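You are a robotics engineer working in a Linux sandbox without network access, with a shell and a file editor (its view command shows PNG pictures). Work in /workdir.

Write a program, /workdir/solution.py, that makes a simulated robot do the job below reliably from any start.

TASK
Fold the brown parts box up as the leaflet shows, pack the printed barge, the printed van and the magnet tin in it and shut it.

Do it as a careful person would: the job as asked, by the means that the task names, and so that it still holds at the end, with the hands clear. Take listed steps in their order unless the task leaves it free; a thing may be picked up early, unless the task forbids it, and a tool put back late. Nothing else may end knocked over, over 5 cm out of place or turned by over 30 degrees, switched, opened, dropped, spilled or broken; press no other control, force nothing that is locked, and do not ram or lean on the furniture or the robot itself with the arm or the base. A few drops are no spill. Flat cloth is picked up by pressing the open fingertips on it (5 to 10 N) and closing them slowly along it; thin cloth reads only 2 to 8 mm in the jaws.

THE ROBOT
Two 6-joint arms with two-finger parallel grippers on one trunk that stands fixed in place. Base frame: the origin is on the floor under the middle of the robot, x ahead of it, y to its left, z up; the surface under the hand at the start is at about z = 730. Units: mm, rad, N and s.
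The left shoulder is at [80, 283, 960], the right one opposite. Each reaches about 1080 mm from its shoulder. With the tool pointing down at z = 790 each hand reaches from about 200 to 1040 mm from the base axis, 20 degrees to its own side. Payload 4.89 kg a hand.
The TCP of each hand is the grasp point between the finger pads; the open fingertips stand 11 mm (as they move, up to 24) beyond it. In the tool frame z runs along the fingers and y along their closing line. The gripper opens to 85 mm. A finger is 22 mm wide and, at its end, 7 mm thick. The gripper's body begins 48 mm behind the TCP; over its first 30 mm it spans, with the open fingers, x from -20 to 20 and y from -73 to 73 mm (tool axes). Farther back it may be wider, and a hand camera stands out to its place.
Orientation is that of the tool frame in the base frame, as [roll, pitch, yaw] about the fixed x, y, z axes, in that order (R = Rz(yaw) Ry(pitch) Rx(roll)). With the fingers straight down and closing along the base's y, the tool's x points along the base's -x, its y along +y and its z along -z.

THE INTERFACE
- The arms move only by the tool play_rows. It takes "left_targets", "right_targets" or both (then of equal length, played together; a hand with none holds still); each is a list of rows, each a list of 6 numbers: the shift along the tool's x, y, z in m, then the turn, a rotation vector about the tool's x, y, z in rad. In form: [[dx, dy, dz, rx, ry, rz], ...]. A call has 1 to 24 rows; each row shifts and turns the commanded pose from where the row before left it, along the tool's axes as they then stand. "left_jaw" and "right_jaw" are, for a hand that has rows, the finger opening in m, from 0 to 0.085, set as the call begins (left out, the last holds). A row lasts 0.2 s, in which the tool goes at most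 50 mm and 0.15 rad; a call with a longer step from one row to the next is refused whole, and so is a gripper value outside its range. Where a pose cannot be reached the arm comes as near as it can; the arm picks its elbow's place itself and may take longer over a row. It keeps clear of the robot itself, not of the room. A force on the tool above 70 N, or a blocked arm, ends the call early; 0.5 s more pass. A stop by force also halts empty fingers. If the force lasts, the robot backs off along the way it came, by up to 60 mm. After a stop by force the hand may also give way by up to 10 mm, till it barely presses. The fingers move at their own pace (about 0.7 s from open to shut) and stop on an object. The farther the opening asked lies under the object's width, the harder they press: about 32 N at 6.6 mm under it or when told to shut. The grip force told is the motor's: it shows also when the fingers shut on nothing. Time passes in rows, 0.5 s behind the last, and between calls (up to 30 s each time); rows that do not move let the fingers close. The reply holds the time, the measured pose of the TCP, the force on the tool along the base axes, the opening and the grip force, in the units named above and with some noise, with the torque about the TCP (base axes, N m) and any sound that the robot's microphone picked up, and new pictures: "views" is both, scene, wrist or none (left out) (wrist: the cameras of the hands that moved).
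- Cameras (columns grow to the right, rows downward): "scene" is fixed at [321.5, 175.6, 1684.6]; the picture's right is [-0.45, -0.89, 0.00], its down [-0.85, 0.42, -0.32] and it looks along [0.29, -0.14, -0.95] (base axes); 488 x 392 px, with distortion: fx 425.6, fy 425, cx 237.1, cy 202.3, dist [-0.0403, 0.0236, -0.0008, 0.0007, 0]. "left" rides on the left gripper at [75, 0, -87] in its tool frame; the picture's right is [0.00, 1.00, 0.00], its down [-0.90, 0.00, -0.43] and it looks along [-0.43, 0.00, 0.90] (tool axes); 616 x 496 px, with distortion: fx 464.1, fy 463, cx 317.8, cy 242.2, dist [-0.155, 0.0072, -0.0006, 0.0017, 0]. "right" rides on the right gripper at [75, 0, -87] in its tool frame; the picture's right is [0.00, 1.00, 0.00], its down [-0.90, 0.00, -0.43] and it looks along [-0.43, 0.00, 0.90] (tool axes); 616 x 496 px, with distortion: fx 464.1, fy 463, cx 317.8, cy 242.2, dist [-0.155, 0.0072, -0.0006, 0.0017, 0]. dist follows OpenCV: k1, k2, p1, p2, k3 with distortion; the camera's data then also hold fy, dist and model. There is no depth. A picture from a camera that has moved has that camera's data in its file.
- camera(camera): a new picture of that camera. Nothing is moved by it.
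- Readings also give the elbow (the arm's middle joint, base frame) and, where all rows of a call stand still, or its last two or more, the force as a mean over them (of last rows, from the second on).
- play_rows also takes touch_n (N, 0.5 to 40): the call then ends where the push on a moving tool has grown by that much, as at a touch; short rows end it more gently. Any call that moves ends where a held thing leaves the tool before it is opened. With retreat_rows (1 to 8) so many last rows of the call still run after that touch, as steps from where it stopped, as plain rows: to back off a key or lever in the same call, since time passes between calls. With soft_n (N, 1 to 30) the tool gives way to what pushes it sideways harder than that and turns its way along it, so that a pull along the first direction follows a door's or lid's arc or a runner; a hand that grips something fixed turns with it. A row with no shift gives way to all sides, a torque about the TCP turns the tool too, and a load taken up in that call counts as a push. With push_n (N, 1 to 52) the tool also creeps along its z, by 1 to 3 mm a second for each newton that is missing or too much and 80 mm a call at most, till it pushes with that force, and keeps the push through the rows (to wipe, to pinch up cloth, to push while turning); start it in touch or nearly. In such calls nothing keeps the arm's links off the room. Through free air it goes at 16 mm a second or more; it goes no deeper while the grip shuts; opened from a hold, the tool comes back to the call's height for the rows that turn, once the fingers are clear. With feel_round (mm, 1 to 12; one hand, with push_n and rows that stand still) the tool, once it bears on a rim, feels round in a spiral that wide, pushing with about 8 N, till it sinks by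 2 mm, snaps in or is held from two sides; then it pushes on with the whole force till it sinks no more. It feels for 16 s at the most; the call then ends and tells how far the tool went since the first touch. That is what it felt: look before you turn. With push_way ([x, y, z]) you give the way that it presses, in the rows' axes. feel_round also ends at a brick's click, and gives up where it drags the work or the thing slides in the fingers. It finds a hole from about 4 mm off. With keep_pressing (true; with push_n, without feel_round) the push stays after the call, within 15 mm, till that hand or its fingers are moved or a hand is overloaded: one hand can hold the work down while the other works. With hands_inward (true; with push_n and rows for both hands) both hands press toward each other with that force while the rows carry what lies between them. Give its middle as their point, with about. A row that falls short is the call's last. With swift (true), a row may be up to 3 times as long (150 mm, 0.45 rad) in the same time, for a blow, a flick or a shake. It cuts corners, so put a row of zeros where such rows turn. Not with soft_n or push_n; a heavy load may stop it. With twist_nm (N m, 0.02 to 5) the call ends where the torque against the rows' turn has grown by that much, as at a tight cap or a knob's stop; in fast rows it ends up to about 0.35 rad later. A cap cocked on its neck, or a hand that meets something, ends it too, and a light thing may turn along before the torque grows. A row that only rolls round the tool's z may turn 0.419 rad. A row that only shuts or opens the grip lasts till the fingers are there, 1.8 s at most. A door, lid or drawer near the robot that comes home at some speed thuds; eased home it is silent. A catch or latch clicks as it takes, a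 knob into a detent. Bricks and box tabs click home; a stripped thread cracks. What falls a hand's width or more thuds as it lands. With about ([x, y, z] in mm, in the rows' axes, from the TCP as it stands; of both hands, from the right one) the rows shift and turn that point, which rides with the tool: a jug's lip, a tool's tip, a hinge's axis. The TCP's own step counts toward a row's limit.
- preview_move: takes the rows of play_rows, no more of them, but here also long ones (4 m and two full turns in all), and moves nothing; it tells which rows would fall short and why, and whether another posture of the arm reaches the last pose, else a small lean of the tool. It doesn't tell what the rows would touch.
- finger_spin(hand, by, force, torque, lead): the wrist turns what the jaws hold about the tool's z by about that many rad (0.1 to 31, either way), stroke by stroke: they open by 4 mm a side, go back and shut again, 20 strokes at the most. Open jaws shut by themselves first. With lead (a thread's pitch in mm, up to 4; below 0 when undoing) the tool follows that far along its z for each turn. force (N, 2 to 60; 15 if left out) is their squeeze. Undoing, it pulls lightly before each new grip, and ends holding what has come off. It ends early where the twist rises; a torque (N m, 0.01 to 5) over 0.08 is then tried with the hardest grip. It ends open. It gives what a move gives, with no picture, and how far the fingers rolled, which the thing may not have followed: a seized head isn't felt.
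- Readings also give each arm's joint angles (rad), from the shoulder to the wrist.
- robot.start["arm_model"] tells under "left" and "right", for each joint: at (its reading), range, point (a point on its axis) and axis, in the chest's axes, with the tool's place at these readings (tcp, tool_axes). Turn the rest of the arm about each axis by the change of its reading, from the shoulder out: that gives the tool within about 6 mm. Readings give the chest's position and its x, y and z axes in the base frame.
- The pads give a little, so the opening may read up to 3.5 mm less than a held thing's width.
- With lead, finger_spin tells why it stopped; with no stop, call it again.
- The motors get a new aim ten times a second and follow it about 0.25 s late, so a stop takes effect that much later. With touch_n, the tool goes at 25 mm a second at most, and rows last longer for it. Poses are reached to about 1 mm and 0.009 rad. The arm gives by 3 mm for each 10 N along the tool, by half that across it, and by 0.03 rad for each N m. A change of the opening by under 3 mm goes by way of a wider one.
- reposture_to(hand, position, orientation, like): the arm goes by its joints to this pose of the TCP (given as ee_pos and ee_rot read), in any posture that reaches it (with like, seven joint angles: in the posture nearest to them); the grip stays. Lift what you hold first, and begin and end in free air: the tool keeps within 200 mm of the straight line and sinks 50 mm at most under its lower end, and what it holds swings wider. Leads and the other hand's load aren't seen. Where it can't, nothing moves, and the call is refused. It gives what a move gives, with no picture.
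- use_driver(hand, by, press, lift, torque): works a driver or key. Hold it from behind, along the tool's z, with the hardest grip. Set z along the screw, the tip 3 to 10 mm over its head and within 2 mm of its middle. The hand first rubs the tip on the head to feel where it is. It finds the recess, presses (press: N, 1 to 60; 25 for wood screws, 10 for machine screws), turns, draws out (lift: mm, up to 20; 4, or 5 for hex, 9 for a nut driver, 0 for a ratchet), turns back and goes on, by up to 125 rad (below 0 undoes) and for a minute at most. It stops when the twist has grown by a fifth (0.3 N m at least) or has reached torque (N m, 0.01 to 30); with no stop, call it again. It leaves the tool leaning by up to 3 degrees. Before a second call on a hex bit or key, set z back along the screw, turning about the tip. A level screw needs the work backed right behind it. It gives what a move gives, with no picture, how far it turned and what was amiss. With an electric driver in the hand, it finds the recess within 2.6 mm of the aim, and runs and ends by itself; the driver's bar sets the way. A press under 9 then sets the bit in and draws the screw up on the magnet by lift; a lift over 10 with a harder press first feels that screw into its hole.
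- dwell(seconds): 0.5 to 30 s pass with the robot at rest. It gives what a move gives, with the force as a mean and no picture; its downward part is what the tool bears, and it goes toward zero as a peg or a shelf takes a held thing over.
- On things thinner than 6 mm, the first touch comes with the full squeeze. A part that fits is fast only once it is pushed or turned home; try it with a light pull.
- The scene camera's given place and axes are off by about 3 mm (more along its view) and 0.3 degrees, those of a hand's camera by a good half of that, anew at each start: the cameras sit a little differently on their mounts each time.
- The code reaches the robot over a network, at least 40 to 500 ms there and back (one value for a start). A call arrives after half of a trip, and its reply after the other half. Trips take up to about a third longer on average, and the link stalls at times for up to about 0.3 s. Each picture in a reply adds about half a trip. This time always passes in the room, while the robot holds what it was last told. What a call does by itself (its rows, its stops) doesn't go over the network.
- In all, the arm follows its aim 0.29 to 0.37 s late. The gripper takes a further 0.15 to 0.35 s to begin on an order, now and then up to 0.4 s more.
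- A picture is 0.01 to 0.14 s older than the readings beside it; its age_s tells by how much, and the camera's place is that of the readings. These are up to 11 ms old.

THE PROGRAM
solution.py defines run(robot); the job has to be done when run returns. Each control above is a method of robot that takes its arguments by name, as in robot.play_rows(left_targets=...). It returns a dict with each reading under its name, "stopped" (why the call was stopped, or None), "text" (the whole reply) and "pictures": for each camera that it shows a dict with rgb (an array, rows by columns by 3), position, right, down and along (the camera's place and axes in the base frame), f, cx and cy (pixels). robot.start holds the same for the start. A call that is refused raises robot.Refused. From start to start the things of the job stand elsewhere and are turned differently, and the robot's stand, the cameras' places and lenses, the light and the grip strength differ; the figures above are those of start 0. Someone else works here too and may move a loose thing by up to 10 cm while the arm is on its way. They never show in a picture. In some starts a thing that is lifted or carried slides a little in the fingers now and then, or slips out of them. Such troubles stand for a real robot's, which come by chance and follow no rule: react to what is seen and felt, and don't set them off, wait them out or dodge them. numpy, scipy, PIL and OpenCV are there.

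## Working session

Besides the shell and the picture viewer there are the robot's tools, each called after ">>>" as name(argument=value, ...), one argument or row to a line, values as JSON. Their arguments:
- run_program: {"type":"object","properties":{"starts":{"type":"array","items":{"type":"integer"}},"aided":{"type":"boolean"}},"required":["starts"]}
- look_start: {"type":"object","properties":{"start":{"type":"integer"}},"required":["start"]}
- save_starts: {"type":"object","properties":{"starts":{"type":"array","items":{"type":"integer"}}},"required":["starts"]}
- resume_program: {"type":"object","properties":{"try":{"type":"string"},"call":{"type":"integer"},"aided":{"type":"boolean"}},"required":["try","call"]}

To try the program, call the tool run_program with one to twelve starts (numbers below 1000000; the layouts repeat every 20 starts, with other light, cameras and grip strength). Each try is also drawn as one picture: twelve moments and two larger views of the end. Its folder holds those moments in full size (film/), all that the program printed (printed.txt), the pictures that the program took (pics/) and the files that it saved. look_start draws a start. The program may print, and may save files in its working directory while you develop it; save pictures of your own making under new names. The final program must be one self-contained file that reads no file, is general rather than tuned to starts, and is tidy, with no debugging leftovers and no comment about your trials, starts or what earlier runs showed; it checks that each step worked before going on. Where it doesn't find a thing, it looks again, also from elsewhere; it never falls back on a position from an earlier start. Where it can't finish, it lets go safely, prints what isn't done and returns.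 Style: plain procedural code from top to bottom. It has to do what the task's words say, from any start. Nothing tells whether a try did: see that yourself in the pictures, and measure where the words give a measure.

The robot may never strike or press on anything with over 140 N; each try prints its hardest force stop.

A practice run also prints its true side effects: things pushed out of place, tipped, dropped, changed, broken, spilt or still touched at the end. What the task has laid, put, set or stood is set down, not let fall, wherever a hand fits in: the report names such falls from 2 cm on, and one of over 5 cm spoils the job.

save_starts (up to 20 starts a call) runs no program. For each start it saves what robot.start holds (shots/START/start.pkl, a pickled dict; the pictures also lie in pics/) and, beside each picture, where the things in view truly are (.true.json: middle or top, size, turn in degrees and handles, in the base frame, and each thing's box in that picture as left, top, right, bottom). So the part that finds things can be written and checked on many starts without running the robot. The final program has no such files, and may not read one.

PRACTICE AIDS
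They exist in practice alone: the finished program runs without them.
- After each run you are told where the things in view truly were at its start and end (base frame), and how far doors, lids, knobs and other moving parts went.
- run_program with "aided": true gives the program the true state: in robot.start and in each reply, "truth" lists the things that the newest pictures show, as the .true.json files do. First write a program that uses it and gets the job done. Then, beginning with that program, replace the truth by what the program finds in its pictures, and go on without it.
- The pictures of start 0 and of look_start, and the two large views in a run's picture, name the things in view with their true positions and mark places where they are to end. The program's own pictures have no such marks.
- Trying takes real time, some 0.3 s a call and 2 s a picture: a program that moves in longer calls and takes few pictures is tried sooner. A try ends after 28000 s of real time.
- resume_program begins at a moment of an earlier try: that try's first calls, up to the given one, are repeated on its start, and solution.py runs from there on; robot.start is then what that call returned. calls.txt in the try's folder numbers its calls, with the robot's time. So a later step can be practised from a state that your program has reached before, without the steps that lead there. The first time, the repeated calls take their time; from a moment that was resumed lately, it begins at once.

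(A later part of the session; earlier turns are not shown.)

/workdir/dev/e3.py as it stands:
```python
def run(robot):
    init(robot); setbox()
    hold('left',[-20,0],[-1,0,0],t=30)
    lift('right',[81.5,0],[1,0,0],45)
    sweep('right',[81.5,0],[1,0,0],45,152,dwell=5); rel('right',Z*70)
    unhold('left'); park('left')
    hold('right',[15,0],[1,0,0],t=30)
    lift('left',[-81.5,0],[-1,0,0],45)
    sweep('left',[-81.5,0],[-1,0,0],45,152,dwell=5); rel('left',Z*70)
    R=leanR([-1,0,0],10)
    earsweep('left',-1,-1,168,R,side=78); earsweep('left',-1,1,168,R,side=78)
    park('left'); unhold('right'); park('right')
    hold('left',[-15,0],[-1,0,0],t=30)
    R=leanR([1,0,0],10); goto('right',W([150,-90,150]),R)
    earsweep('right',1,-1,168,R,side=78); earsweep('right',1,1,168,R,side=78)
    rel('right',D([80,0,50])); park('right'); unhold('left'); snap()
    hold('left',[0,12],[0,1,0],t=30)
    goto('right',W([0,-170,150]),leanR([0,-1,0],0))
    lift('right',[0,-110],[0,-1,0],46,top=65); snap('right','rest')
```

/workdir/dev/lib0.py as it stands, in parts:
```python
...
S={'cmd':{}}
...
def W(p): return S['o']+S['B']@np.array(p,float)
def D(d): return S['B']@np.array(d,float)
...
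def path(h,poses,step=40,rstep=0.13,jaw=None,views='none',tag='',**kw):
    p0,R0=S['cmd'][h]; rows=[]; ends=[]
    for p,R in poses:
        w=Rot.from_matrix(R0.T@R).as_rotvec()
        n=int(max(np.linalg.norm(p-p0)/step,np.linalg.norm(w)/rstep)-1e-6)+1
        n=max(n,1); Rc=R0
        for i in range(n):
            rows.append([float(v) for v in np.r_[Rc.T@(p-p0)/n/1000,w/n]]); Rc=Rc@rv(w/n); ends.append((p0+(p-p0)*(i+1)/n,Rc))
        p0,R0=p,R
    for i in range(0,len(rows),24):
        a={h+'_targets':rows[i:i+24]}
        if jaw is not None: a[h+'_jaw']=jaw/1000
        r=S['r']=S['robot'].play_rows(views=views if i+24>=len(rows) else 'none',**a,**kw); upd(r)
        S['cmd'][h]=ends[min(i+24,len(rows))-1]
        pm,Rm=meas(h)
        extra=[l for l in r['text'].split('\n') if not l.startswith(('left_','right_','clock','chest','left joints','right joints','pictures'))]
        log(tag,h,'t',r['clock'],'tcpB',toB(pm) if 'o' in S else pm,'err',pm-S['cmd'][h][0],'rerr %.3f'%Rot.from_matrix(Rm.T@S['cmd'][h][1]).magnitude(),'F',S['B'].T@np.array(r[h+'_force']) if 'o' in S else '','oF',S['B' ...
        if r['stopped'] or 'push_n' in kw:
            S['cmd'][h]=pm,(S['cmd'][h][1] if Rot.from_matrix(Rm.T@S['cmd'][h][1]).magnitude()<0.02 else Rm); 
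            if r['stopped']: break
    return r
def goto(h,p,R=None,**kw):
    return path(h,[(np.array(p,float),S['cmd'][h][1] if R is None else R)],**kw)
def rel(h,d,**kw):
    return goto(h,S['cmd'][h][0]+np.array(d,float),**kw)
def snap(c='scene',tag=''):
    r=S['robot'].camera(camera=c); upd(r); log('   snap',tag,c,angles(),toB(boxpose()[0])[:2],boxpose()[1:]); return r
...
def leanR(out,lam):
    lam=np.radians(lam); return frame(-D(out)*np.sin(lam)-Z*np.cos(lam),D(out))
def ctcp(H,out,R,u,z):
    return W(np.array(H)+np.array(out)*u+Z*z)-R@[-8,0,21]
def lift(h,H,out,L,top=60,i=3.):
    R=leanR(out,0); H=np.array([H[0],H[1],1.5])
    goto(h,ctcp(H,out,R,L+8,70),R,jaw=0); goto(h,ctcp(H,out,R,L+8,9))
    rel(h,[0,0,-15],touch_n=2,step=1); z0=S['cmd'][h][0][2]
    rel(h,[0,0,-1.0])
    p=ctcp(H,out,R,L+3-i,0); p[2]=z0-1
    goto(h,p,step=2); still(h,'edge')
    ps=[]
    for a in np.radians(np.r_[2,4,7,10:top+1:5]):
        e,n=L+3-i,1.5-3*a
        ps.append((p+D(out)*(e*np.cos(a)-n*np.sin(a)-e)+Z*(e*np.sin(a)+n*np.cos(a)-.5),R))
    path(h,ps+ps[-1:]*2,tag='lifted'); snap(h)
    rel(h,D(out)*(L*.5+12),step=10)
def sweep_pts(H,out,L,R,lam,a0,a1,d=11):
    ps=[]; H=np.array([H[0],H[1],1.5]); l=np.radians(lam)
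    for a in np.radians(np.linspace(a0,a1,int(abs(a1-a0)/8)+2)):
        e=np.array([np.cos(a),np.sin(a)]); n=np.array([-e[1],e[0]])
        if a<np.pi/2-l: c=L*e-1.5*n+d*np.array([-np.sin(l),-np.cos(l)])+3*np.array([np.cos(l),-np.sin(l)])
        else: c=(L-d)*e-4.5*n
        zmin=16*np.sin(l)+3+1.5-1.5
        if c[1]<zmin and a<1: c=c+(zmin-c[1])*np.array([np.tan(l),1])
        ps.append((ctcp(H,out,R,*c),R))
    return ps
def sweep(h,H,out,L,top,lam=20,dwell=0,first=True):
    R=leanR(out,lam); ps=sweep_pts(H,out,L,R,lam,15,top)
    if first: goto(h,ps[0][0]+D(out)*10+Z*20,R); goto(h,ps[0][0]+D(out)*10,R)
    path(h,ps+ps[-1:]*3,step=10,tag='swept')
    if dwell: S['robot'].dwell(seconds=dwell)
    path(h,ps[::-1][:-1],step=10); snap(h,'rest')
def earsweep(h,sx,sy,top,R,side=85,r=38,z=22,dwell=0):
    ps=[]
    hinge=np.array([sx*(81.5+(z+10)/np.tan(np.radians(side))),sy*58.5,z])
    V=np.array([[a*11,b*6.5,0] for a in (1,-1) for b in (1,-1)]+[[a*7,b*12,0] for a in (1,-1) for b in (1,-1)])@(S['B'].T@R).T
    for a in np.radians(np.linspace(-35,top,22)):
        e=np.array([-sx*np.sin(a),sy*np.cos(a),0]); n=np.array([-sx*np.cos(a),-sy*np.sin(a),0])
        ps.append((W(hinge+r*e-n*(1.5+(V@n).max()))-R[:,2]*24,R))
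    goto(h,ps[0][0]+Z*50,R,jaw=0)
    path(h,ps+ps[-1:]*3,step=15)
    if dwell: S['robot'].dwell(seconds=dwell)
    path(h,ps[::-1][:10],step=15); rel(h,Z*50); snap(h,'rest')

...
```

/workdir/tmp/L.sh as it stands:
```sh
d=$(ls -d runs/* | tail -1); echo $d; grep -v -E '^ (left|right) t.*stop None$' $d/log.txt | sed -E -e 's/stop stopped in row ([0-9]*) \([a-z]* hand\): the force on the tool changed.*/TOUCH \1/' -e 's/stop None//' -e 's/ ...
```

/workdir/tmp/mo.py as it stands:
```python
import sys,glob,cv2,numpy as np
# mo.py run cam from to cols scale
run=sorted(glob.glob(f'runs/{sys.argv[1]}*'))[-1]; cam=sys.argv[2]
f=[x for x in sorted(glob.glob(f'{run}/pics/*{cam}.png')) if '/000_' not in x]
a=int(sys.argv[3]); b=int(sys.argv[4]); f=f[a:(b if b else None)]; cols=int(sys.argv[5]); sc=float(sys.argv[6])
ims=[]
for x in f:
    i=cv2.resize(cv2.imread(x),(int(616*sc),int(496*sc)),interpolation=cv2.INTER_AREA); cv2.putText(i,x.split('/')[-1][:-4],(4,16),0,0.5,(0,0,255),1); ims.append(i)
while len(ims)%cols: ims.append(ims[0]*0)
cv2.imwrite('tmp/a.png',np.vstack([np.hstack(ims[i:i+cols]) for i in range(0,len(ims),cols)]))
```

```bash
cd /workdir; sed -i 's/extra=\[l for l in r\[.text.\].split(.\\n.) if not l.startswith((/extra=[l for l in r["text"].split("\\n") if not l.startswith(("stop",/' dev/lib0.py; grep -n -B5 -m1 '^swept left' runs/013*/log.txt | cut -c1-200; sed -n 20,50p runs/013*/calls.txt | tr '\n' ';'; ls runs/013*/film; python3 tmp/mo.py 013 left 0 2 2 0.8; python3 -c "
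import cv2,numpy as np,glob
f=sorted(glob.glob('runs/013*/film/*'))
a=cv2.imread('tmp/a.png'); b=np.hstack([cv2.resize(cv2.imread(x),(a.shape[1]//2,a.shape[0])) for x in f[3:5]])
cv2.imwrite('tmp/a.png',np.vstack([a,b]))"
```

```text
34-lifted left t 75.6 tcpB [-116.8    0.6   62. ] err [-1.9  2.8  1.2] rerr 0.005 F [-11.1   0.   10.7] oF [ 0.6 -3.2 24. ] op 0.0 stop None
35-   snap  left bw=0 fw=0 iw=-0 lbe=0 lfe=0 ls=55 l=-0 rbe=-13 rfe=-13 rs=86 wt=-0 [1.4 1.4] (-46.0, 0)
36- left t 77.7 tcpB [-149.2    0.6   59.5] err [-0.4  1.4 -1.3] rerr 0.006 F [-0.9 -0.1  0.4] oF [ 0.7 -2.5 24.7] op 0.0 stop None
37- left t 79.3 tcpB [-153.6    0.1   44.8] err [-0.6  0.8 -2.2] rerr 0.005 F [-0.2 -0.2  0.1] oF [ 1.7 -2.7 25.2] op 0.0 stop None
38- left t 80.4 tcpB [-153.5    0.4   26.3] err [-0.4  0.9 -0.7] rerr 0.005 F [-1.1 -0.6  2.6] oF [ 0.  -2.  25.6] op 0.0 stop None
39:swept left t 81.7 tcpB [-145.     1.3   26.3] err [-52.4  56.1 -12.1] rerr 0.004 F [ 0.1 -0.1 -1.1] oF [ 0.3 -0.3  3.7] op 0.0 stop stopped in row 3 (left hand): the force on the tool passed its li
20 48.1 s play_rows;21 49.2 s play_rows;22 50.8 s play_rows;23 51.8 s play_rows;24 54.3 s play_rows;25 55.9 s play_rows;26 58.0 s play_rows;27 59.6 s play_rows;28 61.2 s play_rows;29 64.3 s play_rows;30 65.6 s play_rows;31 66.8 s play_rows;32 67.9 s play_rows;33 70.0 s play_rows;34 71.5 s play_rows;35 75.6 s play_rows;36 75.9 s camera;37 77.7 s play_rows;38 79.3 s play_rows;39 80.4 s play_rows;40 81.7 s play_rows;41 87.5 s dwell;42 93.2 s play_rows;43 94.3 s play_rows;44 94.6 s camera;45 96.1 s play_rows;46 98.4 s play_rows;47 104.1 s play_rows;48 105.9 s play_rows;49 108.8 s play_rows;50 110.1 s play_rows;00_0s.png
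01_17s.png
02_30s.png
03_48s.png
04_66s.png
05_88s.png
06_98s.png
07_118s.png
08_139s.png
09_170s.png
10_187s.png
11_213s.png
```

View /workdir/tmp/a.png

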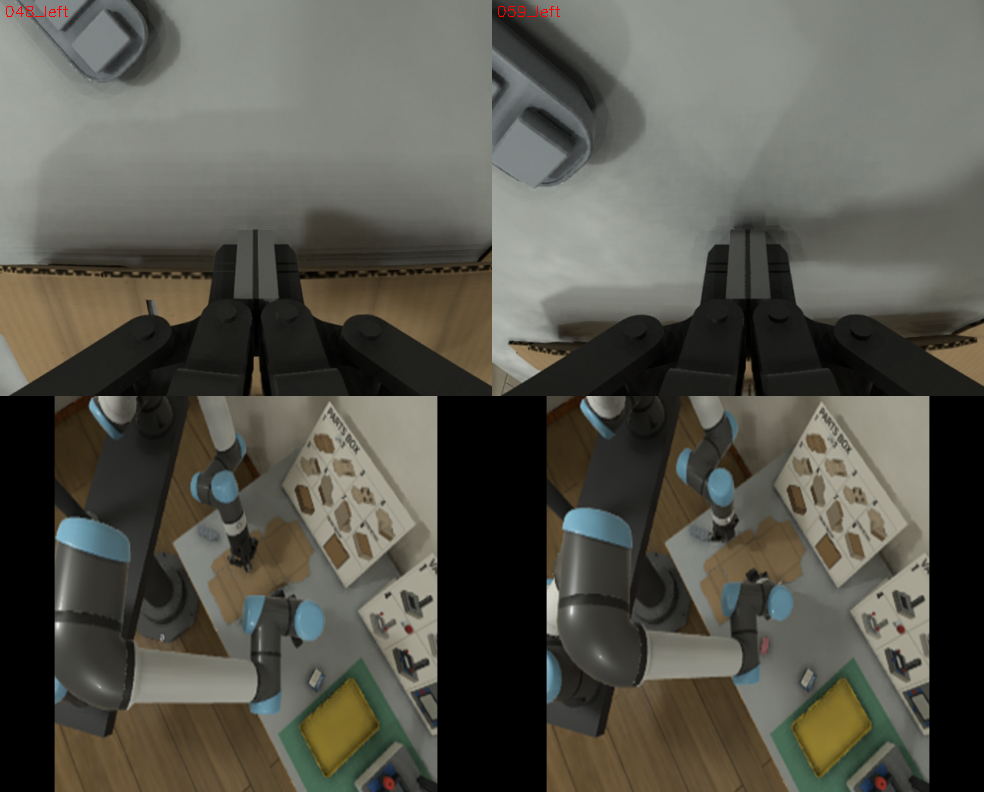

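```bash
cd /workdir
python3 - <<'EOF'
s=open('dev/lib0.py').read()
a=s.index('def ctcp'); b=s.index('def earsweep')
s=s[:a]+'''def ctcp(H,out,R,u,z):
    return W(np.array(H)+np.array(out)*u+Z*z)-R@[-10,0,23]
def lift(h,H,out,L,top=60,F=12):
    R=leanR(out,0); H=np.array([H[0],H[1],1.5])
    goto(h,ctcp(H,out,R,L+6,70),R,jaw=0); goto(h,ctcp(H,out,R,L+6,9))
    rel(h,[0,0,-15],touch_n=2,step=1); z0=S['cmd'][h][0][2]
    rel(h,[0,0,-1.0])
    p=ctcp(H,out,R,L-2,0); p[2]=z0-1
    for k in range(4):
        r=path(h,[(p,R)]*4,step=2,tag='edge'); f=np.array(r[h+'_force'])@D(out)
        if f>F-2: break
        p=p-D(out)*min(3,(F-f)/2.5)
    ps=[]; e=L+1-f/2.5
    for a in np.radians(np.r_[2,4,7,10:top+1:5]):
        n=-.5-a
        ps.append((p+D(out)*(e*np.cos(a)-n*np.sin(a)-e)+Z*(e*np.sin(a)+n*np.cos(a)+1.),R))
    path(h,ps+ps[-1:]*2,tag='lifted')
    rel(h,D(out)*(L*.5+14),step=10); snap(h,'rest')
def sweep_pts(H,out,L,lam,a0,a1,d=11):
    ps=[]; H=np.array([H[0],H[1],1.5])
    for a in np.radians(np.linspace(a0,a1,int(abs(a1-a0)/7)+2)):
        ld=np.interp(np.degrees(a),[25,60],[min(10,lam),lam]); l=np.radians(ld); R=leanR(out,ld)
        e=np.array([np.cos(a),np.sin(a)]); n=np.array([-e[1],e[0]])
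        if a<np.pi/2-l: c=L*e-1.5*n+d*np.array([-np.sin(l),-np.cos(l)])+1*np.array([np.cos(l),-np.sin(l)])
        else: c=(L-d)*e-2.5*n
        zmin=20*np.sin(l)+1+4-1.5
        if c[1]<zmin and a<1: c=c+(zmin-c[1])*np.array([np.tan(l),1])
        ps.append((ctcp(H,out,R,*c),R))
    return ps
def sweep(h,H,out,L,top,lam=20,dwell=0,first=True,d=11):
    ps=sweep_pts(H,out,L,lam,15,top,d); R=ps[0][1]
    if first: goto(h,ps[0][0]+D(out)*8+Z*20,R); goto(h,ps[0][0]+D(out)*8,R,step=6)
    path(h,ps+ps[-1:]*3,step=6,tag='swept')
    if dwell: S['robot'].dwell(seconds=dwell)
    path(h,ps[::-1][:-5],step=10); snap(h,'rest')
'''+s[b:]
s=s.replace("        if r['stopped'] or 'push_n' in kw:","        if r['stopped'] and 'touch_n' not in kw: snap(h); raise RuntimeError(r['stopped'])\n        if r['stopped'] or 'push_n' in kw:")
open('dev/lib0.py','w').write(s)
EOF
cat dev/lib0.py dev/e3.py > solution.py
```

```text
(no output)
```

>>> run_program(
  starts=[1],
  aided=true,
)

```text
start 1: the program crashed; ended at 202 s after 94 calls; force stops 1, the hardest at 70 N; side effects: order box is still touched; picture: runs/014_start1/film.png
truly, at the start (base frame, mm): brown parts box middle [558.0, -9.0, 731.0], turned -46.0 degrees; printed barge middle [360.0, 94.0, 739.0], turned 172.0 degrees; brown parts box inside top [559.0, -7.0, 733.0], turned -46.0 degrees; printed van middle [674.0, -198.0, 739.0], turned -97.0 degrees; magnet tin middle [844.0, -260.0, 738.0], turned -115.0 degrees; parts box leaflet middle [838.0, 245.0, 863.0], turned -44.0 degrees; brown parts box lid flap middle [729.0, 157.0, 731.0], turned to 0.0 degrees (shut 90.0, open 0.0); brown parts box left lid wing middle [613.0, 174.0, 731.0], turned to 0.0 degrees (shut 90.0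, open 0.0); brown parts box lid middle [676.0, 105.0, 731.0], turned to -0.0 degrees (shut 90.0, open 0.0); brown parts box left back ear middle [546.0, 124.0, 731.0], turned to 0.0 degrees (shut 90.0, open 0.0); brown parts box right lid wing middle [742.0, 39.0, 731.0], turned to 0.0 degrees (shut 90.0, open 0.0); brown parts box back wall middle [619.0, 50.0, 731.0], turned to -0.0 degrees (shut 90.0, open 0.0); brown parts box right front ear middle [568.0, -144.0, 731.0], turned to -0.0 degrees (shut 90.0, open 0.0); brown parts box right back ear middle [690.0, -25.0, 731.0], turned to 0.0 degrees (shut 90.0, open 0.0); brown parts box left side middle [486.0, 66.0, 731.0], turned to 0.0 degrees (shut 90.0, open 0.0); brown parts box right side middle [630.0, -83.0, 731.0], turned to 0.0 degrees (shut 90.0, open 0.0)
truly, at the end (base frame, mm): brown parts box middle [562.0, -9.0, 731.0], turned -46.0 degrees; printed barge middle [360.0, 94.0, 739.0], turned 172.0 degrees; brown parts box inside top [563.0, -8.0, 733.0], turned -46.0 degrees; printed van middle [674.0, -198.0, 739.0], turned -97.0 degrees; magnet tin middle [844.0, -260.0, 738.0], turned -115.0 degrees; brown parts box inner wall middle [465.0, -104.0, 732.0], turned to -0.0 degrees (shut 90.0, open 0.0); brown parts box back wall middle [622.0, 50.0, 731.0], turned to 0.0 degrees (shut 90.0, open 0.0); brown parts box left back ear middle [559.0, 75.0, 759.0], turned to 92.6 degrees (shut 90.0, open 0.0); brown parts box right back ear middle [646.0, -13.0, 759.0], turned to 92.7 degrees (shut 90.0, open 0.0); brown parts box wall top middle [483.0, -86.0, 732.0], turned to 0.3 degrees (shut 90.0, open 0.0); brown parts box left side middle [501.0, 53.0, 754.0], turned to 77.0 degrees (shut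 90.0, open 0.0); brown parts box right side middle [622.0, -71.0, 754.0], turned to 77.6 degrees (shut 90.0, open 0.0); brown parts box left front ear middle [480.0, -7.0, 760.0], turned to 92.8 degrees (shut 90.0, open 0.0); brown parts box front wall middle [502.0, -68.0, 732.0], turned to -0.0 degrees (shut 90.0, open 0.0); brown parts box right front ear middle [561.0, -92.0, 760.0], turned to 90.2 degrees (shut 90.0, open 0.0); brown parts box lid middle [678.0, 105.0, 732.0], turned to -0.0 degrees (shut 90.0, open 0.0)
truly, parts that move: brown parts box lid flap turns from 90 (shut) to 0 (open) degrees: 0 at the start, 0 to 0 on the way, 0 at the end; brown parts box left lid wing turns from 90 (shut) to 0 (open) degrees: 0 at the start, 0 to 0 on the way, -0 at the end; brown parts box lid turns from 90 (shut) to 0 (open) degrees: -0 at the start, -0.1 to -0 on the way, -0 at the end; brown parts box left back ear turns from 90 (shut) to 0 (open) degrees: 0 at the start, -27.9 to 169.9 on the way, 92.6 at the end; brown parts box right lid wing turns from 90 (shut) to 0 (open) degrees: 0 at the start, 0 to 0 on the way, -0 at the end; brown parts box back wall turns from 90 (shut) to 0 (open) degrees: -0 at the start, -0 to 0.2 on the way, 0 at the end; brown parts box right front ear turns from 90 (shut) to 0 (open) degrees: -0 at the start, -23.6 to 167 on the way, 90.2 at the end; brown parts box right back ear turns from 90 (shut) to 0 (open) degrees: 0 at the start, -23.6 to 170.4 on the way, 92.7 at the end
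Traceback (most recent call last):
  File "solution.py", line 157, in run
    lift('right',[0,-110],[0,-1,0],46,top=65); snap('right','rest')
    ~~~~^^^^^^^^^^^^^^^^^^^^^^^^^^^^^^^^^^^^^
  File "solution.py", line 92, in lift
    goto(h,ctcp(H,out,R,L+6,70),R,jaw=0); goto(h,ctcp(H,out,R,L+6,9))
                                          ~~~~^^^^^^^^^^^^^^^^^^^^^^^
  File "solution.py", line 59, in goto
    return path(h,[(np.array(p,float),S['cmd'][h][1] if R is None else R)],**kw)
  File "solution.py", line 53, in path
    if r['stopped'] and 'touch_n' not in kw: snap(h); raise RuntimeError(r['stopped'])
                                                      ^^^^^^^^^^^^^^^^^^^^^^^^^^^^^^^^
RuntimeError: stopped in row 2 (right hand): the force on the tool passed its limit at 70 N (the readings are from after the stop); the commanded pose is now the measured one
```

```bash
cd /workdir; bash tmp/L.sh 200 | grep -v -E 'TOUCH|^press' | tail -40; tail -1 runs/014*/calls.txt
```

```text
runs/014_start1
edge [137.1 -0.4 24. ] F [ 7. -0.2 1.1] oF [-4.1 -1.3 25.8] 
edge [136.9 -0.4 24. ] rerr 0.014 F [12.7 -1.7 0.4] oF [-2.8 -1.5 25.7] 
lifted [117.2 -0.6 62.1] rerr 0.011 F [ 8.5 -0.3 8.7] oF [-3.1 -1. 26. ] 
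 snap rest right rs=26 [-0.7 0.7] (-46.0, 0)
swept [73. -0.4 42. ] F [ 8.9 -3.5 6.9] oF [-3.9 -0.7 25.5] 
swept [72.6 -0.4 41.5] F [ 8.9 -1.8 5.9] oF [-3.8 -0.6 25.6] 
 snap rest right rbe=-10 rfe=-10 rs=85 [-0.7 0.7] (-46.0, 0)
edge [-137. 0.2 23.8] F [-11.6 1.3 8.6] oF [-0.6 -3.8 23.3] 
lifted [-116.1 0.4 61.9] F [-10.7 0.2 10.2] oF [ 3.6 -2.1 23.4] 
 snap rest left ls=26 rbe=-10 rfe=-10 rs=85 [1.4 1.4] (-46.0, 0)
swept [-70.2 -0.2 41.3] rerr 0.010 F [-11.5 1.9 7.3] oF [ 3.9 -1.8 23.8] 
swept [-69.7 -0.1 40.8] rerr 0.011 F [-10.3 1.2 6.4] oF [ 2.4 -2.5 24.2] 
 snap rest left lbe=-13 lfe=-13 ls=86 rbe=-10 rfe=-10 rs=85 [1.4 1.4] (-46.0, 0)
 snap rest left lbe=-13 lfe=93 ls=76 rbe=-10 rfe=-10 rs=85 [1.4 1.4] (-46.0, 0)
 snap rest left lbe=93 lfe=93 ls=77 rbe=-10 rfe=-10 rs=85 [1.4 1.4] (-46.0, 0)
 snap rest right lbe=93 lfe=93 ls=77 rbe=-10 rfe=90 rs=80 [2.1 2.2] (-46.0, 0)
 snap rest right lbe=93 lfe=93 ls=77 rbe=93 rfe=90 rs=78 [2.1 2.2] (-46.0, 0)
 snap scene lbe=93 lfe=93 ls=77 rbe=93 rfe=90 rs=78 [2.1 2.2] (-46.0, 0)
 [ -1.8 -176.9 23.9] rerr 0.011 F [-0.5 -1.1 -0.5] oF [-1.2 -1.4 3.5] stop stopped in row 2 (right hand): the force on the tool passed its limit at 70 N (the readings are from after the stop); the com
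 snap right lbe=93 lfe=93 ls=77 rbe=93 rfe=90 rs=78 [2.8 2.9] (-46.0, 0)
94 201.4 s camera
```

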